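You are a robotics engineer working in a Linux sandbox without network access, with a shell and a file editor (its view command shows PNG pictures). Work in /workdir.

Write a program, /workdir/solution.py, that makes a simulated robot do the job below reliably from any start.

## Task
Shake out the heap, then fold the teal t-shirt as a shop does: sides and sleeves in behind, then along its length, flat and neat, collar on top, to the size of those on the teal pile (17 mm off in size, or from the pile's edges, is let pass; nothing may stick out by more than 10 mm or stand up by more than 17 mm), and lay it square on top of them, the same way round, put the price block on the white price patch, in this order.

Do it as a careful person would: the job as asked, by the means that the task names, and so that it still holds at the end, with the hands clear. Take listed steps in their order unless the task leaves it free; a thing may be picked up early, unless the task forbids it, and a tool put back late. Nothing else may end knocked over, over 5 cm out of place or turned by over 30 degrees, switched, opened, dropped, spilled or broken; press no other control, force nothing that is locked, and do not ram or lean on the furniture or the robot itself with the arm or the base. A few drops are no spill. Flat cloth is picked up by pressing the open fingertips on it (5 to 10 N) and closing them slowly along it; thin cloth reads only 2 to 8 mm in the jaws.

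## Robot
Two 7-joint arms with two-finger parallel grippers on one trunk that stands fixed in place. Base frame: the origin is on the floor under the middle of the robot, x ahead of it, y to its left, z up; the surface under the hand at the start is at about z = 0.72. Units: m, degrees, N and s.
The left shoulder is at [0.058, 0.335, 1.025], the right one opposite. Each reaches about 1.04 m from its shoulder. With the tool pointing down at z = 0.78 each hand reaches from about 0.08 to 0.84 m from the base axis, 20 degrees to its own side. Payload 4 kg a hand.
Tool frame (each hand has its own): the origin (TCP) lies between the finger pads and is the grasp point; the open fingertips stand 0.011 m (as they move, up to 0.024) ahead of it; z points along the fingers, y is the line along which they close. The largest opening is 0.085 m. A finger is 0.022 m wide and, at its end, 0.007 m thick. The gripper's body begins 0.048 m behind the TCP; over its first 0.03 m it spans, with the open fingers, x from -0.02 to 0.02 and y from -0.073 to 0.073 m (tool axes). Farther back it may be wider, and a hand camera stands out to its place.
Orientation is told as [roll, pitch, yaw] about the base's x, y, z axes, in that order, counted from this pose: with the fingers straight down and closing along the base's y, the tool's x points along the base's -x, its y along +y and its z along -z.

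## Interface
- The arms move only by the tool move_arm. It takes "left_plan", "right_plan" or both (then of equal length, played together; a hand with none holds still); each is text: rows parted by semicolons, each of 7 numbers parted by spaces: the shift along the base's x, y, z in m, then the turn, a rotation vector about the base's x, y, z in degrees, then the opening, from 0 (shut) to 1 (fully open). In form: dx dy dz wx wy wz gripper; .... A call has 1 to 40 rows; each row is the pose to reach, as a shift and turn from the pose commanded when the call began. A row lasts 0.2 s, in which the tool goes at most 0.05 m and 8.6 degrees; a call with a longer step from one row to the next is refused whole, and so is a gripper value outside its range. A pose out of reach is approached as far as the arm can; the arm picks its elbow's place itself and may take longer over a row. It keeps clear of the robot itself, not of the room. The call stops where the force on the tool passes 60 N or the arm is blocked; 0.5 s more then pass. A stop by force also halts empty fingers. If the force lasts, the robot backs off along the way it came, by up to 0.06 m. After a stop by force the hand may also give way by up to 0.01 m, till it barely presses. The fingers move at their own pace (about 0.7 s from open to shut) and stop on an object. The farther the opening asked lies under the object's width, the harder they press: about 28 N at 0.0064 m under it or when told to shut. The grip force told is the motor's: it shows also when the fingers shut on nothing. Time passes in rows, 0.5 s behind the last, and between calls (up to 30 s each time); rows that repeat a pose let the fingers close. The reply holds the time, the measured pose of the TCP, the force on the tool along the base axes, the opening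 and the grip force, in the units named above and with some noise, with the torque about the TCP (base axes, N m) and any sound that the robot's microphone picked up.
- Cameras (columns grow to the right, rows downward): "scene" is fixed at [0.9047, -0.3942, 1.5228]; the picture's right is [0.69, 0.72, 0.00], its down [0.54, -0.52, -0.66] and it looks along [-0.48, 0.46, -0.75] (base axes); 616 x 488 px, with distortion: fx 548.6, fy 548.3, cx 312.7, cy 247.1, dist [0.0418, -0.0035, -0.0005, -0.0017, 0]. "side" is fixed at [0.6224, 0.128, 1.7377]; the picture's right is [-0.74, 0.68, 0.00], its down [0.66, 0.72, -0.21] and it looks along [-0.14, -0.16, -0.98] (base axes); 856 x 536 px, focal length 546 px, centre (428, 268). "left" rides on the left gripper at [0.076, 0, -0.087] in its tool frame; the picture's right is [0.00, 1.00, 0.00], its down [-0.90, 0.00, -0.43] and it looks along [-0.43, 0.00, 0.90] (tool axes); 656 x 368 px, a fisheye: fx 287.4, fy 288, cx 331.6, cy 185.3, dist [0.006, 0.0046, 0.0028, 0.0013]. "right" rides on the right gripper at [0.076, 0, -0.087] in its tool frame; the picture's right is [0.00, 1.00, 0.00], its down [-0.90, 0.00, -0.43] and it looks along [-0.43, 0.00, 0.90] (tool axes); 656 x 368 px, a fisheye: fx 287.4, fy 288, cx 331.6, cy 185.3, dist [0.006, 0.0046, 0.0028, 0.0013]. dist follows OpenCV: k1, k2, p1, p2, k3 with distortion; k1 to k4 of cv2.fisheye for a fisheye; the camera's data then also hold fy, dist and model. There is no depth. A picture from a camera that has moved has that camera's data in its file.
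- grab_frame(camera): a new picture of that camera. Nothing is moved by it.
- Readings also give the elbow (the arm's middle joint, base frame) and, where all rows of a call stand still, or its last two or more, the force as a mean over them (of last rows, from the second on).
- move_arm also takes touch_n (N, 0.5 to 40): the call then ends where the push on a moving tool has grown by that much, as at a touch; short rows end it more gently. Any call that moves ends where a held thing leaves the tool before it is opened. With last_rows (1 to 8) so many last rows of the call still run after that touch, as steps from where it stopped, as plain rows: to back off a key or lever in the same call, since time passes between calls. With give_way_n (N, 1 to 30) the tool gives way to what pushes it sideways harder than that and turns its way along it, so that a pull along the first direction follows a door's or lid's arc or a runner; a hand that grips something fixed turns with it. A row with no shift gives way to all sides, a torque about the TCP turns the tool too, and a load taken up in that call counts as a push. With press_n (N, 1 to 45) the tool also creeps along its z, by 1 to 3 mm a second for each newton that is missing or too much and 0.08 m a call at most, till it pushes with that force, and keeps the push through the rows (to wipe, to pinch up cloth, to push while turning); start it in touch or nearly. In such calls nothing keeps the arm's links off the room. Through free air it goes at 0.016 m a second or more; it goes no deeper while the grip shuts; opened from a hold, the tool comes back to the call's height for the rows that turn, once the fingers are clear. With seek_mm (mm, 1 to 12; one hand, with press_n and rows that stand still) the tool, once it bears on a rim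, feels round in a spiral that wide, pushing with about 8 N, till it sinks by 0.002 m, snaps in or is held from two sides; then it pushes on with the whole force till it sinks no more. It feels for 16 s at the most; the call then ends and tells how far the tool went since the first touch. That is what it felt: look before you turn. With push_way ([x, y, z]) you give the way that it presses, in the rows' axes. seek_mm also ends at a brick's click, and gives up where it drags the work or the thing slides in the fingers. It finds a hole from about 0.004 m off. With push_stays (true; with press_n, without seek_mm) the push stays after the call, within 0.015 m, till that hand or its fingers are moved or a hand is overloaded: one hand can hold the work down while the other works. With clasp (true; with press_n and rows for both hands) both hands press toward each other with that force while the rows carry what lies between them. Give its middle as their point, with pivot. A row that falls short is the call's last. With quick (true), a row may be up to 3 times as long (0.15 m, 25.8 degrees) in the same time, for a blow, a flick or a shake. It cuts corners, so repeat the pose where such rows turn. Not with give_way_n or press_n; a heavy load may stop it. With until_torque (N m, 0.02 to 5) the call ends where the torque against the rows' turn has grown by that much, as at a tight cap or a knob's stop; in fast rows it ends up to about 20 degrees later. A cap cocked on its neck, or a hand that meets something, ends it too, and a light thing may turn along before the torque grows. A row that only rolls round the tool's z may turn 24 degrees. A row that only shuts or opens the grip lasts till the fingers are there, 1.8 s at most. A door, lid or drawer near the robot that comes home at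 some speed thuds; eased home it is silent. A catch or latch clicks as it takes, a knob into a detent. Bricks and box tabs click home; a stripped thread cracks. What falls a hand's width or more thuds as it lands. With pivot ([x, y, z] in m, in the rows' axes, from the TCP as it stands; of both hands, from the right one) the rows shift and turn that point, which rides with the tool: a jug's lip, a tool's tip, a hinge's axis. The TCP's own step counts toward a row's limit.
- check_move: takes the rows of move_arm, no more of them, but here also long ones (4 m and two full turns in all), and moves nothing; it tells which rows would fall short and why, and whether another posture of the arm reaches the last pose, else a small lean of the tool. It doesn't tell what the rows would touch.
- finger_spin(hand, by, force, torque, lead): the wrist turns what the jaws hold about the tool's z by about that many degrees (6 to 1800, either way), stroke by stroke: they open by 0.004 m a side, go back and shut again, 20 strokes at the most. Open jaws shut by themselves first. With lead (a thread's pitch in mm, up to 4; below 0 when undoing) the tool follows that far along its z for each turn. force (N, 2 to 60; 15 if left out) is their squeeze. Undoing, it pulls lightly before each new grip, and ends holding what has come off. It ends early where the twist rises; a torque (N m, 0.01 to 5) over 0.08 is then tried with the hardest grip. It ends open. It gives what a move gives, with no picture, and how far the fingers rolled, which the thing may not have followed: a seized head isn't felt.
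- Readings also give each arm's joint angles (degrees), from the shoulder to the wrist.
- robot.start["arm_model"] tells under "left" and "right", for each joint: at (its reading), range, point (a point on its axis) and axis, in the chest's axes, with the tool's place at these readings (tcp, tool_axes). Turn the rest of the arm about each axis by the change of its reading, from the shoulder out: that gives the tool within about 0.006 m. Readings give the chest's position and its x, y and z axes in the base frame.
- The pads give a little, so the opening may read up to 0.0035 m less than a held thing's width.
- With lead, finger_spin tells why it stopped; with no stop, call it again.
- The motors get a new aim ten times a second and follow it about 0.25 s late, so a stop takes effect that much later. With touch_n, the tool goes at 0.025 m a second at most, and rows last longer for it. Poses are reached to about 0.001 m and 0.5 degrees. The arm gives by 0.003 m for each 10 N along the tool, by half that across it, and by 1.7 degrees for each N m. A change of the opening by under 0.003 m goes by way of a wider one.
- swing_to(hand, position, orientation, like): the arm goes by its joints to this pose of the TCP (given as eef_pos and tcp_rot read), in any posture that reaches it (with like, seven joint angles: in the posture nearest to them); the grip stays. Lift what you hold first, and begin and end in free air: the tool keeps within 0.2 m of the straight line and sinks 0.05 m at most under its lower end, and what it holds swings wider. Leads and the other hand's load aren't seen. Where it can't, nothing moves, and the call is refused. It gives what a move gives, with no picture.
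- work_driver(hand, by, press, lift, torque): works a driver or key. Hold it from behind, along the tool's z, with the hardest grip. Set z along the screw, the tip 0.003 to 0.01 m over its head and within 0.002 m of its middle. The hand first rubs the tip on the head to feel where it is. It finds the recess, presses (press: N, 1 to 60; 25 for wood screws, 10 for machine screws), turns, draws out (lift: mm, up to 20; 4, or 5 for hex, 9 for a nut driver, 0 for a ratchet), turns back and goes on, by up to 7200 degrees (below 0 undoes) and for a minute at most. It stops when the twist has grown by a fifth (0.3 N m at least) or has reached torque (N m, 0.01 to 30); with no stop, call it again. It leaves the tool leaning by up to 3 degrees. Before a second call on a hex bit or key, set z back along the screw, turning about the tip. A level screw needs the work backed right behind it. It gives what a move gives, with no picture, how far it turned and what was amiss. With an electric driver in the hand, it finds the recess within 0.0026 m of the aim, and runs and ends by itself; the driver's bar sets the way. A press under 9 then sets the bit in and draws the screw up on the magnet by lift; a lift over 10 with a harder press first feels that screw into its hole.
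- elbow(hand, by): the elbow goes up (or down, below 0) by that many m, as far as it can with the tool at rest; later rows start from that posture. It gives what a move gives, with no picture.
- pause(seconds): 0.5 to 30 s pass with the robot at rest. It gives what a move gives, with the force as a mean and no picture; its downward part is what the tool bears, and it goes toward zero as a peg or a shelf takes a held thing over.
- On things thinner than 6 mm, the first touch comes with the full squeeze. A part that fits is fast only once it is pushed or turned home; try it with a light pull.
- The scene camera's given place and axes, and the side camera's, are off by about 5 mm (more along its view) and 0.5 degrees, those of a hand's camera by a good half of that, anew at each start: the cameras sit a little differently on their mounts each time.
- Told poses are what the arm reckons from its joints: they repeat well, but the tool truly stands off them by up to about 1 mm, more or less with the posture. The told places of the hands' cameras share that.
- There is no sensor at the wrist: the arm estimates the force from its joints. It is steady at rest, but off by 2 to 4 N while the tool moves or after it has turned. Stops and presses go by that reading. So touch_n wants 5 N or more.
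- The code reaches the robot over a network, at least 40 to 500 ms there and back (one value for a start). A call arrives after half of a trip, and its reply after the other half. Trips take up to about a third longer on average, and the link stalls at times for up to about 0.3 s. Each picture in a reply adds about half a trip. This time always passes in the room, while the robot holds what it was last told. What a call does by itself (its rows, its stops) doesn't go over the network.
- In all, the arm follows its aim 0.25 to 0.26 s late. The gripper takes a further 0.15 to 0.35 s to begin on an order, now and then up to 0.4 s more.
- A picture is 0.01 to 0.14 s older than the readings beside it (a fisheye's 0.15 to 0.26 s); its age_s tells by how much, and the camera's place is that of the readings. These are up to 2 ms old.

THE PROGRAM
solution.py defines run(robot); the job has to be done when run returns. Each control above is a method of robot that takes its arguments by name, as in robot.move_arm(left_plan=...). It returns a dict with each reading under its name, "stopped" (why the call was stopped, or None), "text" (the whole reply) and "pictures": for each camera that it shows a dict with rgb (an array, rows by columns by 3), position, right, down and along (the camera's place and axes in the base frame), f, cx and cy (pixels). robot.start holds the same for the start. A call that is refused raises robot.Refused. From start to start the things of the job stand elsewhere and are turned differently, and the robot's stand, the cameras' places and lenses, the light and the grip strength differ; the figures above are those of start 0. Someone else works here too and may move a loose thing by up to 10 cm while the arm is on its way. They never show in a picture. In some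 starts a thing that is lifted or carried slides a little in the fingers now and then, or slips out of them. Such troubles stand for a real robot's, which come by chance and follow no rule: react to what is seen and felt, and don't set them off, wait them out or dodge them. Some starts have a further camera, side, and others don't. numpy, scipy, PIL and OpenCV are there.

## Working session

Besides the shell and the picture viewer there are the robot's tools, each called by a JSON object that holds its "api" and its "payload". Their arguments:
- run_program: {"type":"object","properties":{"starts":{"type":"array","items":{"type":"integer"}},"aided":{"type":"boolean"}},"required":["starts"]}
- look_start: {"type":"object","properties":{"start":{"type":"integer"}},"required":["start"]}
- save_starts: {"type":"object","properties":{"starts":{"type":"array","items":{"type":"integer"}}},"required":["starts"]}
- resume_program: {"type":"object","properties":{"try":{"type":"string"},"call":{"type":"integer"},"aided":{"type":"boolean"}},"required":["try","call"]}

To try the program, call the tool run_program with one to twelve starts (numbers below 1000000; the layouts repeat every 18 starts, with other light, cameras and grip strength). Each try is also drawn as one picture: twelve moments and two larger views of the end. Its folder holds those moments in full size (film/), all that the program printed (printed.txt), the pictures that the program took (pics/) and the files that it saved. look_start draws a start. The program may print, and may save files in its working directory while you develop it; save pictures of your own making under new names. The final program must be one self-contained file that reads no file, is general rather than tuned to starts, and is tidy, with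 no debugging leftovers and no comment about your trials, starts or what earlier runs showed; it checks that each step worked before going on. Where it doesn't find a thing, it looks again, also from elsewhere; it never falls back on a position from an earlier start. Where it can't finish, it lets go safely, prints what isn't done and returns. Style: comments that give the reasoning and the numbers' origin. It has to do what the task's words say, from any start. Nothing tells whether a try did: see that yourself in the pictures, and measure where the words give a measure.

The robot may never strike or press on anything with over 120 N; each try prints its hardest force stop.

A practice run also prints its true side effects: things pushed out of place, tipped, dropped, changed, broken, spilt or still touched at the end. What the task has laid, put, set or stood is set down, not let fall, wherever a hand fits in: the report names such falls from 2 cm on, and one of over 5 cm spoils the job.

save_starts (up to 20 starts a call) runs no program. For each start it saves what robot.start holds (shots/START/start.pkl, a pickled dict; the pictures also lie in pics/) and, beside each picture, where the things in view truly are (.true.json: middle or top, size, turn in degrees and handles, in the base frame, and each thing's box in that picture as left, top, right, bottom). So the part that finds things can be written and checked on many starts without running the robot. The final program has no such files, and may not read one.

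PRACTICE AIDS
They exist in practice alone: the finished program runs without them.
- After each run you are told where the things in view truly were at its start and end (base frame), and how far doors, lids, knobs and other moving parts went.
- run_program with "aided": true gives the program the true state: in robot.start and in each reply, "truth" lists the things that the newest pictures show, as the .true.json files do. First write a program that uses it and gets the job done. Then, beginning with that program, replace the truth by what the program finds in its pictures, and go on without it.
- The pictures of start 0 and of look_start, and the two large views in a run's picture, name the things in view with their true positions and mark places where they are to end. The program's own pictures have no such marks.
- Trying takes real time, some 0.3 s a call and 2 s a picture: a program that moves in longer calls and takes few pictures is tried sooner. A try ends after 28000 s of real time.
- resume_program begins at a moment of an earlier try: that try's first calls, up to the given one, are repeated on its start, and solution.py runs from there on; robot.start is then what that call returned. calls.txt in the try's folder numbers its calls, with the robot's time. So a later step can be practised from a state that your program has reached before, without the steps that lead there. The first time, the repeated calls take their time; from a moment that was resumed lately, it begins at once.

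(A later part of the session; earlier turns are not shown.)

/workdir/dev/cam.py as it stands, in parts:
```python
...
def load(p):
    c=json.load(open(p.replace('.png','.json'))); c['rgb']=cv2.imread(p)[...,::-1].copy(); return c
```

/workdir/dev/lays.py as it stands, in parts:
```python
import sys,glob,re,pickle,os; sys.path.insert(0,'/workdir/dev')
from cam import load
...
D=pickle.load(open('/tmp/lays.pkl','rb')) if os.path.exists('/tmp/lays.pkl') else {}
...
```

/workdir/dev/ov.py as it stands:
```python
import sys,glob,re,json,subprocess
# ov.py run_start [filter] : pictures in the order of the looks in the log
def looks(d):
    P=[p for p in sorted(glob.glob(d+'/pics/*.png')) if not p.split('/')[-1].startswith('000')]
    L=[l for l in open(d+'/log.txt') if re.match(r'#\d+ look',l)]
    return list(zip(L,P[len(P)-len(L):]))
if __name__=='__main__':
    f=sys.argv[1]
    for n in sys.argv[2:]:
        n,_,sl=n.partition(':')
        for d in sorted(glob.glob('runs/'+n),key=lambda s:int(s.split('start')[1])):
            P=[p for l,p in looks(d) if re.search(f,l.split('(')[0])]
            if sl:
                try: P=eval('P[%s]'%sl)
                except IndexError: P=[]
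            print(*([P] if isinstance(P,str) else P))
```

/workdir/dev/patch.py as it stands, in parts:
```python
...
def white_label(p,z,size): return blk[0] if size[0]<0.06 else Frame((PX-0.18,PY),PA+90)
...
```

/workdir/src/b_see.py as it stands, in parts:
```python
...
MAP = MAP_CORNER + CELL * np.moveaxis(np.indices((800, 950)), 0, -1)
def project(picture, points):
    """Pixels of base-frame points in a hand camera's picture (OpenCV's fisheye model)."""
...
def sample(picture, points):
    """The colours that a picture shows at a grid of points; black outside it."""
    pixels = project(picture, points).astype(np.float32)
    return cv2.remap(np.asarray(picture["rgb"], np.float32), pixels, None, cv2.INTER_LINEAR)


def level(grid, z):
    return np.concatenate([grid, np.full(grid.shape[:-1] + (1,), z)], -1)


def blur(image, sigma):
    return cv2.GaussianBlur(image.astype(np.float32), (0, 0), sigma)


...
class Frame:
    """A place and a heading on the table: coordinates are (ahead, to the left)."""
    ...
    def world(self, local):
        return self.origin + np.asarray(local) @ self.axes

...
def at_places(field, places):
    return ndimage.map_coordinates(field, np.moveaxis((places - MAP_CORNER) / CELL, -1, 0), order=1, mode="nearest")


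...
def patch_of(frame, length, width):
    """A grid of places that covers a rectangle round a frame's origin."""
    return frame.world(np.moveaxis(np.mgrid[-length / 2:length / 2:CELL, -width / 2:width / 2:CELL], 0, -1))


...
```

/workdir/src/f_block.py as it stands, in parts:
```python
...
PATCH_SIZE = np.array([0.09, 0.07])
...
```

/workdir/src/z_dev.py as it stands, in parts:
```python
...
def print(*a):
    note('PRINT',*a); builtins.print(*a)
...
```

```bash
cd /workdir && cat > /tmp/t3.py <<'EOF'
import sys; sys.path.insert(0,'/workdir/dev')
from lays import *
o=[];S={0:[],1:[]}
for p,v in sorted(D.items(),key=lambda kv:kv[1]['own'][3,1]>kv[1]['own'][2,1]):
    if v['fit']<0.7 or np.linalg.norm(v['neck']-(0.4,0))>0.03: continue
    fr=Frame(v['o'],v['a']); g=patch_of(Frame(fr.world((0.375,0)),fr.angle),0.1,0.16); pic=load(p)
    im=np.log(sample(pic,level(g,0.725))[...,1:].sum(-1)+1); im-=np.median(im); up=int(v['own'][3,1]>v['own'][2,1]); S[up].append(im)
    # ridge along an arc
    best=[]
    t=np.linspace(-1,1,41)*0.036
    arcs=np.stack(np.broadcast_arrays(np.arange(0.335,0.385,0.001)[:,None]+12*t**2,t),-1)
    prof=np.median(np.log(sample(pic,level(fr.world(arcs),0.725))[...,1:].sum(-1)+1),1)
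    dip=(np.minimum(prof[:-10],prof[10:])-prof[5:-5]); 
    print(p[5:-9],up,round(v['share'],2),round(float(dip[:28].max()),3),340+dip[:28].argmax(),round(float(dip.max()),3),340+dip.argmax())
    o.append(im)
o+=[np.mean(S[0],0)*2,np.mean(S[1],0)*2]; o+=[o[0]*0]*(-len(o)%8)
im=np.vstack([np.hstack([x[::-1,::-1] for x in o[i:i+8]]) for i in range(0,len(o),8)])
cv2.imwrite('pics/n.png',cv2.resize(np.clip(140+im*300,0,255).astype(np.uint8),None,fx=1.4,fy=1.4))
EOF
python3 /tmp/t3.py
```

```text
029_start1/pics/154 0 0.0 0.008 356 0.008 356
029_start13/pics/048 0 0.0 0.013 343 0.013 343
029_start2/pics/131 0 0.0 0.005 365 0.016 379
029_start5/pics/103 0 0.0 0.021 366 0.021 366
029_start7/pics/085 0 0.0 0.02 360 0.02 360
029_start7/pics/165 0 0.0 0.003 348 0.003 348
035_start0/pics/050 0 0.0 0.02 345 0.02 345
035_start1/pics/048 0 0.0 0.037 349 0.037 349
035_start1/pics/257 0 0.0 -0.004 367 0.001 368
035_start1/pics/303 0 0.0 -0.004 341 -0.004 341
035_start13/pics/051 0 0.0 0.003 360 0.003 360
035_start14/pics/049 0 0.0 0.04 357 0.04 357
035_start14/pics/266 0 0.0 0.012 359 0.012 359
035_start14/pics/289 0 0.0 0.008 359 0.008 359
035_start14/pics/311 0 0.0 0.018 363 0.018 363
035_start16/pics/049 0 0.0 0.044 344 0.044 344
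035_start17/pics/050 0 0.0 0.018 345 0.018 345
035_start2/pics/051 0 0.0 0.01 366 0.01 366
035_start3/pics/050 0 0.0 0.026 351 0.026 351
035_start6/pics/049 0 0.0 0.047 359 0.047 359
035_start6/pics/151 0 0.0 -0.004 364 -0.001 370
035_start8/pics/049 0 0.0 0.044 344 0.044 344
035_start8/pics/177 0 0.0 -0.0 366 0.0 371
035_start9/pics/049 0 0.0 0.004 340 0.004 340
029_start1/pics/177 1 0.52 0.036 342 0.036 342
029_start10/pics/048 1 0.12 0.043 350 0.043 350
029_start13/pics/074 1 0.83 0.069 344 0.069 344
029_start14/pics/048 1 0.23 0.035 353 0.035 353
029_start2/pics/050 1 0.2 0.016 353 0.016 353
029_start2/pics/107 1 0.78 0.071 356 0.071 356
029_start5/pics/047 1 0.18 0.041 355 0.041 355
029_start5/pics/126 1 0.89 0.066 344 0.066 344
029_start7/pics/048 1 0.18 0.034 349 0.034 349
029_start7/pics/142 1 0.85 0.049 345 0.049 345
035_start0/pics/077 1 0.09 0.043 351 0.043 351
035_start1/pics/075 1 0.0 0.061 348 0.061 348
035_start1/pics/167 1 0.0 0.051 354 0.051 354
035_start1/pics/280 1 0.0 0.057 347 0.057 347
035_start1/pics/325 1 0.0 0.052 356 0.052 356
035_start13/pics/079 1 0.85 0.065 343 0.065 343
035_start14/pics/102 1 0.85 0.085 347 0.085 347
035_start14/pics/244 1 0.11 0.074 352 0.074 352
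035_start17/pics/116 1 0.43 0.078 344 0.078 344
035_start2/pics/078 1 0.0 0.101 342 0.101 342
035_start2/pics/104 1 0.09 -0.005 354 0.04 374
035_start2/pics/129 1 0.0 0.041 341 0.041 341
035_start2/pics/153 1 0.03 0.062 340 0.062 340
035_start3/pics/078 1 0.9 0.057 346 0.057 346
035_start6/pics/076 1 0.0 0.065 351 0.065 351
035_start6/pics/102 1 0.0 0.058 340 0.058 340
035_start6/pics/175 1 0.87 0.074 344 0.074 344
035_start6/pics/267 1 0.91 0.059 345 0.059 345
035_start7/pics/049 1 0.0 0.02 346 0.076 369
035_start7/pics/076 1 0.84 0.018 342 0.018 342
035_start8/pics/129 1 0.0 0.053 353 0.053 353
035_start8/pics/200 1 0.24 0.054 345 0.054 345
035_start9/pics/077 1 0.31 0.087 346 0.087 346
035_start9/pics/197 1 0.31 0.059 344 0.059 344
```

View /workdir/pics/n.png

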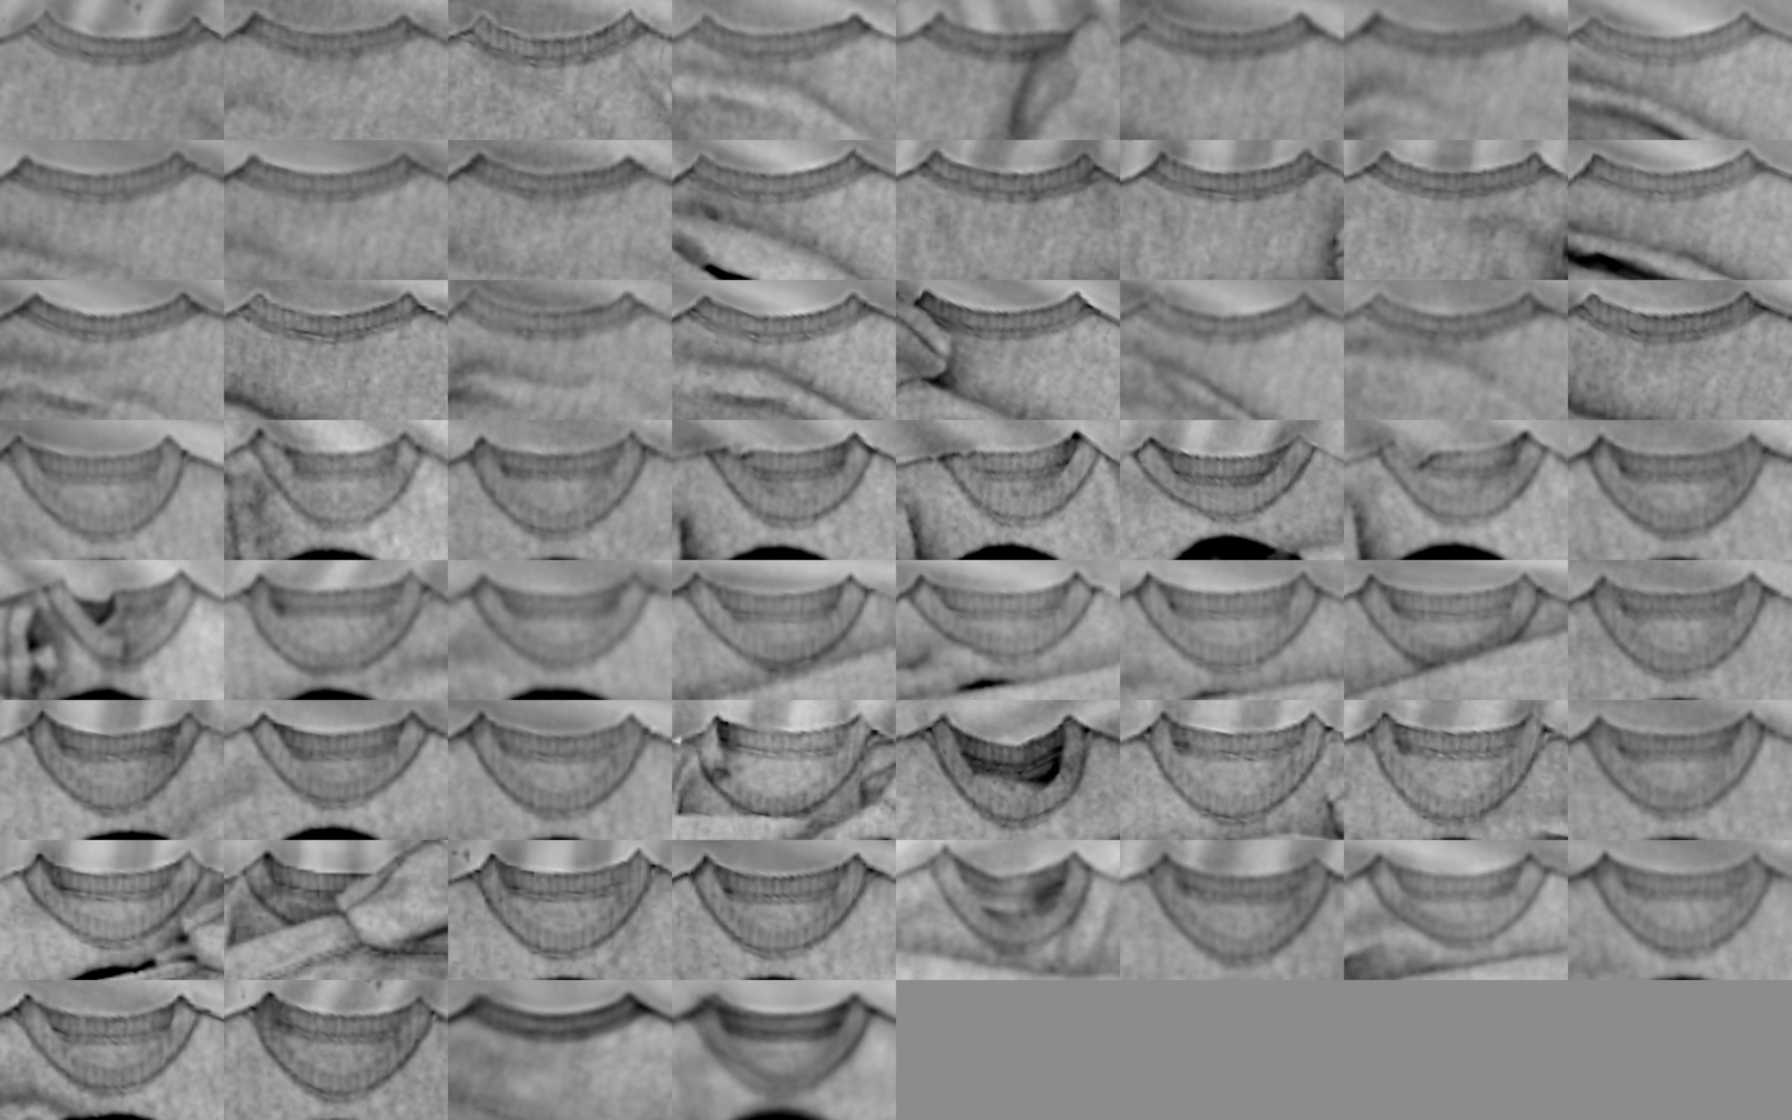

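```bash
cd /workdir && cat > /tmp/t4.py <<'EOF'
import sys; sys.path.insert(0,'/workdir/dev')
from lays import *
def neckline(colours, shirt, q):
    grey = np.log(colours[..., 1:].sum(-1) + 1)
    seams = blur(grey, 4) - blur(grey, 1.2)
    across = np.linspace(-0.045, 0.045, 60)
    def darkness(low, shift, half):
        arc = np.transpose([low + (0.403 - low) * np.abs(across / half) ** 2.4, across + shift])
        return np.percentile(at_places(seams, shirt.world(arc)), q)
    return max(darkness(low, shift, half) for low in np.arange(0.336, 0.361, 0.0015) for shift in np.arange(-0.012, 0.013, 0.002) for half in (0.056, 0.06, 0.064, 0.068))
R={0:[],1:[]}
for p,v in D.items():
    if v['fit']<0.7 or np.linalg.norm(v['neck']-(0.4,0))>0.03: continue
    fr=Frame(v['o'],v['a']); col=sample(load(p),level(MAP,0.725)); up=int(v['own'][3,1]>v['own'][2,1]); R[up].append([neckline(col,fr,q) for q in (10,20,35)]+[v['share']/10])
for u in (0,1):
    A=np.array(R[u]); print(u); print((A[np.argsort(A[:,1])].T*1000).round().astype(int))
EOF
python3 /tmp/t4.py; grep -a "place_block\|^label" runs/035_start7/log.txt | sed -E 's/real [0-9]+ //; s/@.*//; s/\(\[\[.*//; s/place_block\///' | grep -v pause | cut -c1-220 | head -40
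```

```text
0
[[-9 -8 -8 -5 -6 -6 -6 -4 -5 -6 -6 -7 -4 -6 -5 -5 -7 -2 -1 -5 -2 -4  0 -2]
 [-4 -4 -4 -3 -3 -3 -3 -2 -2 -2 -1 -1 -1 -1  0  1  1  1  2  2  2  3  3  4]
 [ 1  3  2  2  0  0  2  0  0  2  2  7  3  5  5  5  7  4  4  5  8 10 11 12]
 [ 0  0  0  0  0  0  0  0  0  0  0  0  0  0  0  0  0  0  0  0  0  0  0  0]]
1
[[-17  17  16  18  17  14  15  19  16  20  21  18  23  23  19  24  22  24
   19  19  24  27  25  28  30  30  28  25  30  26  27  30  35  50]
 [ -9  23  23  24  24  24  24  25  25  26  26  26  27  27  28  29  29  29
   29  30  30  32  33  34  34  34  35  36  36  36  37  37  38  59]
 [  0  28  30  32  33  31  32  34  36  31  35  32  30  33  37  35  40  36
   41  36  36  45  42  44  42  44  41  45  45  44  45  42  46  66]
 [  0   9   0  85  52   0  18  24   0  84  90   0   0   0  85  83  12  89
   11  43  18  20   3  91  23  31  78  85  87   0  31   0   9   0]]
#114 move_ find_block/search t 278.4  | l [0.576, 0.25, 1.114] w85.1 g0 F[0, 1, -1] | r [0.605, -0.209, 1.094] w85.1 g0 F[-1, 1, -1] 
#116 look left find_block/search 
label [0.05 0.03] [0.58  0.358] -62
#117 move_ find_block/search t 281.4  | l [0.526, 0.34, 0.934] w85.1 g0 F[-1, 1, 0] | r [0.605, -0.209, 1.095] w85.1 g0 F[-2, 1, 1] 
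#119 look left find_block/search 
label [0.05 0.03] [0.578 0.357] -62
#120 move_ move_block t 285.6  | l [0.579, 0.357, 0.775] w85.1 g0 F[-1, 1, 0] | r [0.605, -0.209, 1.095] w85.1 g0 F[-2, 2, 1] 
#121 move_ move_block t 287.2  | l [0.578, 0.357, 0.75] w85.1 g0 F[0, 0, 0] | r [0.605, -0.209, 1.095] w85.1 g0 F[-2, 2, 1] 
#122 move_ move_block t 288.8  | l [0.579, 0.357, 0.75] w0.0 g26 F[-1, 0, 0] | r [0.605, -0.209, 1.095] w85.1 g0 F[-2, 2, 1] 
#123 move_ move_block t 291.1  | l [0.578, 0.357, 0.87] w85.1 g0 F[0, 1, 1] | r [0.605, -0.208, 1.094] w85.1 g0 F[-2, 2, 0] 
#124 move_ find_block/search t 294.3  | l [0.566, 0.335, 1.054] w85.1 g0 F[1, 1, 0] | r [0.527, 0.029, 0.935] w85.1 g0 F[-2, 2, -1] 
#126 look right find_block/search 
label [0.05 0.03] [0.657 0.315] -66
#127 move_ search t 298.7  | l [0.565, 0.335, 1.054] w85.1 g0 F[1, 1, 1] | r [0.534, -0.21, 0.994] w85.1 g0 F[-1, 2, 0] 
#129 look right search 
label [0.09 0.07] [ 0.569 -0.224] 85
#130 move_ move_block t 304.0  | l [0.565, 0.335, 1.055] w85.1 g0 F[1, 0, 0] | r [0.636, 0.226, 0.864] w85.1 g0 F[0, 2, 0] 
#131 move_ move_block t 305.9  | l [0.565, 0.335, 1.055] w85.1 g0 F[1, 1, 0] | r [0.636, 0.232, 0.854] w85.1 g0 F[-1, 0, 0] 
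#132 move_ move_block t 308.3  | l [0.565, 0.335, 1.055] w85.1 g0 F[1, 1, 0] | r [0.636, 0.236, 0.846] w57.4 g0 F[-1, 0, 1] 
#133 move_ move_block t 310.8  | l [0.565, 0.335, 1.055] w85.1 g0 F[1, 1, 0] | r [0.635, 0.236, 0.865] w85.1 g0 F[-1, 0, 2] 
#134 move_ find_block/search t 314.7  | l [0.565, 0.335, 1.055] w85.1 g0 F[0, 1, 0] | r [0.515, -0.225, 0.934] w85.1 g0 F[-2, -1, 0] 
#136 look right find_block/search 
label [0.05 0.03] [0.657 0.315] -64
#137 move_ search t 317.2  | l [0.565, 0.335, 1.054] w85.1 g0 F[1, 1, 0] | r [0.535, -0.211, 0.993] w85.1 g0 F[-1, -1, 0] 
#139 look right search 
label [0.09 0.07] [ 0.569 -0.224] 85
#140 move_ move_block t 322.3  | l [0.565, 0.335, 1.055] w85.1 g0 F[0, 1, 0] | r [0.636, 0.226, 0.866] w85.1 g0 F[-1, 1, 0] 
#141 move_ move_block t 324.2  | l [0.565, 0.335, 1.054] w85.1 g0 F[0, 1, 0] | r [0.636, 0.232, 0.856] w85.1 g0 F[0, -2, -2] 
#142 move_ move_block t 326.5  | l [0.565, 0.335, 1.055] w85.1 g0 F[0, 1, 0] | r [0.636, 0.237, 0.846] w57.4 g0 F[-1, -1, -2] 
#143 move_ move_block t 329.0  | l [0.565, 0.335, 1.055] w85.1 g0 F[-1, 1, 1] | r [0.635, 0.236, 0.866] w85.1 g0 F[-1, -2, -1] 
#144 move_ find_block/search t 332.6  | l [0.566, 0.335, 1.054] w85.1 g0 F[0, 1, 1] | r [0.514, -0.224, 0.933] w85.1 g0 F[-2, -1, 1] 
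#146 look right find_block/search 
label [0.05 0.03] [0.657 0.314] -64
#147 move_ search t 335.1  | l [0.566, 0.335, 1.054] w85.1 g0 F[0, 1, 1] | r [0.535, -0.211, 0.994] w85.1 g0 F[0, -2, -1] 
#149 look right search 
label [0.09 0.07] [ 0.569 -0.224] 85
#150 move_ move_block t 340.9  | l [0.565, 0.335, 1.054] w85.1 g0 F[1, 1, 0] | r [0.636, 0.228, 0.865] w85.1 g0 F[0, -2, 0] 
#151 move_ move_block t 342.9  | l [0.565, 0.335, 1.054] w85.1 g0 F[1, 1, 0] | r [0.637, 0.233, 0.855] w85.1 g0 F[-2, 1, 1] 
#152 move_ move_block t 345.3  | l [0.565, 0.335, 1.054] w85.1 g0 F[0, 1, 0] | r [0.636, 0.237, 0.846] w57.4 g0 F[0, 0, 0] 
#153 move_ move_block t 347.8  | l [0.565, 0.335, 1.054] w85.1 g0 F[0, 1, 0] | r [0.635, 0.236, 0.866] w85.1 g0 F[0, 0, 0] 
```

```bash
cd /workdir && cat > /tmp/t5.py <<'EOF'
import sys; sys.path.insert(0,'/workdir/dev')
from lays import *
T={0:(0.569,-0.25),2:(0.583,-0.236),6:(0.587,-0.209),8:(0.597,-0.226),9:(0.57,-0.228),17:(0.571,-0.237),13:(0.582,-0.254)}
o=[];o2=[];o3=[]
for n,c in T.items():
    d='runs/035_start%d'%n; log=open(d+'/log.txt').read(); k=log.rindex('move_block')
    p=[p for l,p in looks(d) if log.index(l)>k][0]; pic=load(p); g=patch_of(Frame(c,0),0.12,0.12)
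    col=sample(pic,level(g,0.75)); o.append(col[::-1,::-1]); r,gr,b=np.moveaxis(blur(col,0.7),-1,0)
    m=(r-gr>0.12*(r+gr)+3)&(b>gr); o2.append(np.dstack([m*255.]*3)[::-1,::-1])
    f=white_label(pic,0.729,PATCH_SIZE); print(p,m.sum(),((g[m].mean(0)-c)*1000).round(),f and ((f.origin-c)*1000).round())
    im=pic['rgb']; u,v=project(pic,[*c,0.75]).astype(int); o3.append(im[v-60:v+60,u-60:u+60])
cv2.imwrite('pics/n.png',cv2.resize(np.vstack([np.hstack(o),np.hstack(o2),np.hstack(o3)])[...,::-1].astype(np.uint8),None,fx=2.2,fy=2.2,interpolation=cv2.INTER_CUBIC))
EOF
python3 /tmp/t5.py; grep -a "move_block\|^label" runs/035_start6/log.txt | sed -E 's/real [0-9]+ //; s/@.*//; s/\(\[\[.*//; s/place_block\///' | grep -v pause | cut -c1-260 | head -40
```

```text
runs/035_start0/pics/172_right.png 165 [-2.  6.] [-2.  1.]
runs/035_start2/pics/244_right.png 117 [-0.  7.] [0. 1.]
runs/035_start6/pics/354_right.png 128 [2. 7.] [ 1. -1.]
runs/035_start8/pics/302_right.png 200 [-2.  1.] [ 2. -2.]
runs/035_start9/pics/296_right.png 189 [-5.  2.] [-3. -1.]
runs/035_start17/pics/209_right.png 190 [-5.  5.] [-3.  0.]
runs/035_start13/pics/174_right.png 164 [1. 4.] [3. 1.]
label [0.05 0.03] [0.575 0.395] -76
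label [0.05 0.03] [0.574 0.395] -75
#288 move_ move_block t 629.4  | l [0.574, 0.395, 0.774] w85.3 g0 F[3, 3, 1] | r [0.605, -0.209, 1.094] w85.3 g0 F[1, 0, 0] 
#289 move_ move_block t 631.0  | l [0.574, 0.396, 0.75] w85.3 g0 F[-1, -1, 1] | r [0.605, -0.209, 1.094] w85.3 g0 F[2, 0, 1] 
#290 move_ move_block t 632.5  | l [0.574, 0.396, 0.75] w30.0 g21 F[0, 0, 0] | r [0.605, -0.209, 1.094] w85.3 g0 F[2, -2, 1] 
#291 move_ move_block t 635.9  | l [0.581, 0.03, 0.758] w30.0 g21 F[1, 0, 0] | r [0.605, -0.209, 1.094] w85.3 g0 F[1, 0, 1] 
#292 move_ move_block t 638.0 STOP stopped in row 6 (left hand): the force on the tool changed by as much as was asked; the commanded pose now lies on the row's line, as far along as the tool got | l [0.58, 0.03, 0.75] w30.0 g22 F[0, 1, 2] | r [0.605, -0.209, 
#293 move_ move_block t 641.2  | l [0.579, 0.031, 0.868] w85.3 g0 F[0, 1, 0] | r [0.605, -0.209, 1.094] w85.3 g0 F[-1, 1, 0] 
label [0.05 0.03] [0.581 0.036] -90
label [0.09 0.07] [ 0.589 -0.209] 83
#300 move_ move_block t 652.7  | l [0.564, 0.335, 1.055] w85.3 g0 F[1, 1, -2] | r [0.581, 0.037, 0.776] w85.3 g0 F[1, 2, 2] 
#301 move_ move_block t 655.1  | l [0.564, 0.335, 1.055] w85.3 g0 F[2, 0, 0] | r [0.581, 0.036, 0.749] w85.3 g0 F[0, 1, -1] 
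#302 move_ move_block t 656.7  | l [0.564, 0.335, 1.055] w85.3 g0 F[2, 1, -1] | r [0.581, 0.035, 0.751] w50.0 g21 F[0, 0, 0] 
#303 move_ move_block t 659.4  | l [0.564, 0.335, 1.055] w85.3 g0 F[1, 1, -1] | r [0.587, -0.209, 0.768] w50.0 g20 F[-1, 1, 0] 
#304 move_ move_block t 661.1 STOP stopped in row 6 (right hand): the force on the tool changed by as much as was asked; the commanded pose now lies on the row's line, as far along as the tool got | l [0.564, 0.335, 1.055] w85.3 g0 F[1, 0, -1] | r [0.588, -0.2
#305 move_ move_block t 663.9  | l [0.564, 0.335, 1.055] w85.3 g0 F[1, 0, 0] | r [0.589, -0.21, 0.879] w85.3 g0 F[-1, 0, -2] 
```

View /workdir/pics/n.png

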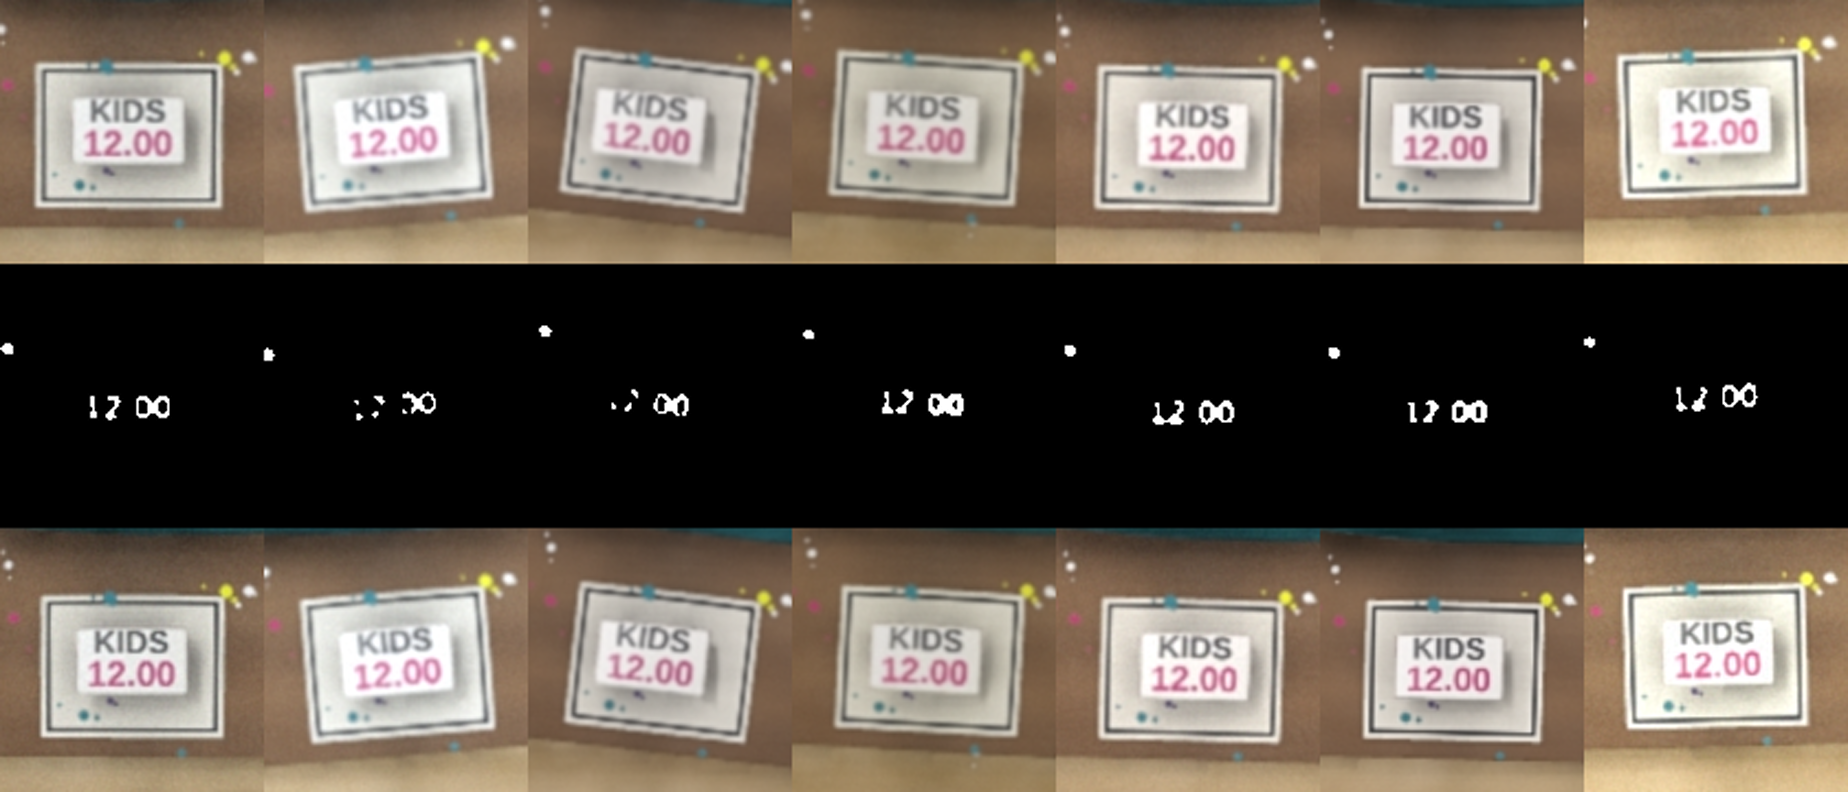

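```bash
cd /workdir && wc -l src/*.py && cat src/a_motion.py
```

```text
  183 src/a_motion.py
  262 src/b_see.py
  232 src/c_spread.py
   62 src/d_fold.py
  146 src/e_lay.py
   92 src/f_block.py
   44 src/y_main.py
   34 src/z_dev.py
 1055 total
"""Shake out a t-shirt, fold it, lay it on the pile and set the price block on its patch."""
import re

import cv2
import numpy as np
from scipy import ndimage, optimize
from scipy.spatial.transform import Rotation

HANDS = ("left", "right")
OTHER = {"left": "right", "right": "left"}
SIDE = {"left": 1, "right": -1}
UP = np.array([0.0, 0.0, 1.0])
TABLE = 0.72
SHOULDER = {h: np.array([0.058, 0.335 * SIDE[h], 1.025]) for h in HANDS}
UPPER_ARM, FOREARM, HAND = 0.421, 0.314, 0.31
REACH = 0.70
FINGERS_DOWN = np.diag([-1.0, 1.0, -1.0])
FULL_OPENING = 0.085
MIDDLE = np.array([0.75, 0.10])
LAST_REDO, TIME_LIMIT = 330, 560


class Setback(Exception):
    """A step has not worked; the text says what was seen or felt."""


class OutOfTime(Exception):
    """A step has been tried again and again, and is given up."""


def unit(v):
    return np.asarray(v, float) / np.linalg.norm(v)


def heading(degrees):
    return np.array([np.cos(np.radians(degrees)), np.sin(np.radians(degrees))])


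def bearing(v):
    return np.degrees(np.arctan2(v[1], v[0]))


def wrap(degrees, period=360):
    return (degrees + period / 2) % period - period / 2


def above(xy, height):
    return np.array([xy[0], xy[1], TABLE + height])


def tool(azimuth, lean, roll=0, bank=0):
    """Tool axes: the fingers lean from straight down toward an azimuth."""
    turn = Rotation.from_euler("ZXY", [azimuth, bank, -lean], degrees=True).as_matrix()
    return turn @ FINGERS_DOWN @ Rotation.from_euler("z", 180 + roll, degrees=True).as_matrix()


def tip_ahead(opening):
    return 0.024 - 0.057 + np.sqrt(0.057 ** 2 - (opening * FULL_OPENING / 2 - 0.006) ** 2)


def tips_at(point, axes, opening=0.0):
    """The pose that brings the fingertips' lowest edge to a point."""
    edge = -0.011 * np.clip(axes[2, 0] / 0.15, -1, 1) * axes[:, 0]
    return np.asarray(point) - tip_ahead(opening) * axes[:, 2] - edge, axes, opening


def wrist_distance(hand, pose):
    return np.linalg.norm(pose[0] - HAND * pose[1][:, 2] - SHOULDER[hand])


def reach(hand, point, opening=0.0, lean=0, azimuth=None, bank=0):
    """The pose with the fingertips at a point that leans least."""
    if azimuth is None:
        azimuth = bearing(point - SHOULDER[hand])
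    for angle in np.arange(lean, 100):
        pose = tips_at(point, tool(azimuth, angle, bank=bank), opening)
        if wrist_distance(hand, pose) < REACH:
            return pose
    raise Setback("a place is out of the %s arm's reach" % hand)


def elbow_up_joints(hand, pose):
    """Joint angles for a pose with the elbow straight above the line from shoulder to wrist."""
    wrist = pose[0] - HAND * pose[1][:, 2] - SHOULDER[hand]
    span, way = np.linalg.norm(wrist), unit(wrist)
    along = (UPPER_ARM ** 2 - FOREARM ** 2 + span ** 2) / (2 * span)
    elbow = along * way + np.sqrt(UPPER_ARM ** 2 - along ** 2) * unit(UP - way * way[2])
    frame, angles = np.eye(3), []
    for link in (elbow, wrist - elbow, pose[1][:, 2]):
        local = frame.T @ unit(link)
        angles += [bearing(local), np.degrees(np.arccos(local[2]))]
        frame = frame @ Rotation.from_euler("ZY", angles[-2:], degrees=True).as_matrix()
    angles.append(bearing(-frame.T @ pose[1][:, 0]))
    s = SIDE[hand]
    return np.array(angles) * [-s, 1, s, 1, s, 1, s]


class Arms:
    """Moves the hands through absolute poses (TCP, axes, opening) and keeps the last readings."""

    def __init__(self, robot):
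        self.robot = robot
        self.last = robot.start
        self.opening = {h: min(1.0, self.width(h) / FULL_OPENING) for h in HANDS}

    def pose(self, hand):
        turn = Rotation.from_euler("xyz", self.last[hand + "_tcp_rot"], degrees=True)
        return np.array(self.last[hand + "_eef_pos"]), turn.as_matrix() @ FINGERS_DOWN, self.opening[hand]

    def tips(self, hand):
        tcp, axes, opening = self.pose(hand)
        return tcp - tips_at(np.zeros(3), axes, opening)[0]

    def shifted(self, hand, shift=(0, 0, 0), opening=None):
        tcp, axes, now = self.pose(hand)
        return tcp + shift, axes, now if opening is None else opening

    def width(self, hand):
        return self.last[hand + "_width"]

    def holds(self, hand):
        return self.width(hand) > 0.0005

    def check_hold(self, *hands):
        for hand in hands:
            if not self.holds(hand):
                raise Setback("the %s hand holds nothing" % hand)

    def check_time(self):
        if self.last["t"] > TIME_LIMIT:
            raise OutOfTime("the time for trying again is used up")

    def look(self, camera):
        self.wait(0.5)
        return self.robot.grab_frame(camera=camera)["pictures"][camera]

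    def wait(self, seconds):
        self.last = self.robot.pause(seconds=seconds)

    def swing(self, hand, pose):
        angles = Rotation.from_matrix(pose[1] @ FINGERS_DOWN).as_euler("xyz", degrees=True)
        self.last = self.robot.swing_to(hand=hand, position=pose[0].tolist(), orientation=angles.tolist(),
                                        like=elbow_up_joints(hand, pose).tolist())

    def move(self, *steps, speed=0.24, **options):
        """Each step gives a pose for one or both hands, and may give its least "rows" or own "speed"."""
        now = {h: self.pose(h) for h in HANDS if any(h in step for step in steps)}
        rows = []
        for step in steps:
            goal = {h: step.get(h, now[h]) for h in now}
            turn = {h: Rotation.from_matrix(goal[h][1] @ now[h][1].T).as_rotvec() for h in now}
            count = int(np.ceil(max(
                step.get("rows", 1),
                *(np.linalg.norm(goal[h][0] - now[h][0]) / (0.2 * step.get("speed", speed)) for h in now),
                *(np.degrees(np.linalg.norm(turn[h])) / 8 for h in now))))
            for part in np.arange(1, count + 1) / count:
                rows.append({h: (now[h][0] + part * (goal[h][0] - now[h][0]),
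                                 Rotation.from_rotvec(part * turn[h]).as_matrix() @ now[h][1],
                                 now[h][2] + part * (goal[h][2] - now[h][2])) for h in now})
            now = goal
        while rows:
            done = min(len(rows), 40)
            plans = {h + "_plan": "; ".join(self.row_text(h, row[h]) for row in rows[:done]) for h in now}
            self.last = self.robot.move_arm(**plans, **options)
            stop = self.last["stopped"] or ""
            row = re.search(r"row (\d+)", stop)
            done = max(1, min(done, int(row[1]))) if row else done
            self.opening.update({h: rows[done - 1][h][2] for h in now})
            rows = rows[done:]
            # Cloth that open fingers have only pressed on is also told as leaving the tool.
            if "left the tool" in stop and all(self.opening[h] > 0 or self.holds(h) for h in now):
                continue
            if stop and "touch_n" in options:
                return
            if stop:
                raise Setback("a move was %s" % stop)

    def row_text(self, hand, pose):
        tcp, axes, _ = self.pose(hand)
        turn = Rotation.from_matrix(pose[1] @ axes.T).as_rotvec(degrees=True)
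        return " ".join("%.5f" % v for v in (*(pose[0] - tcp), *turn, np.clip(pose[2], 0, 1)))
```

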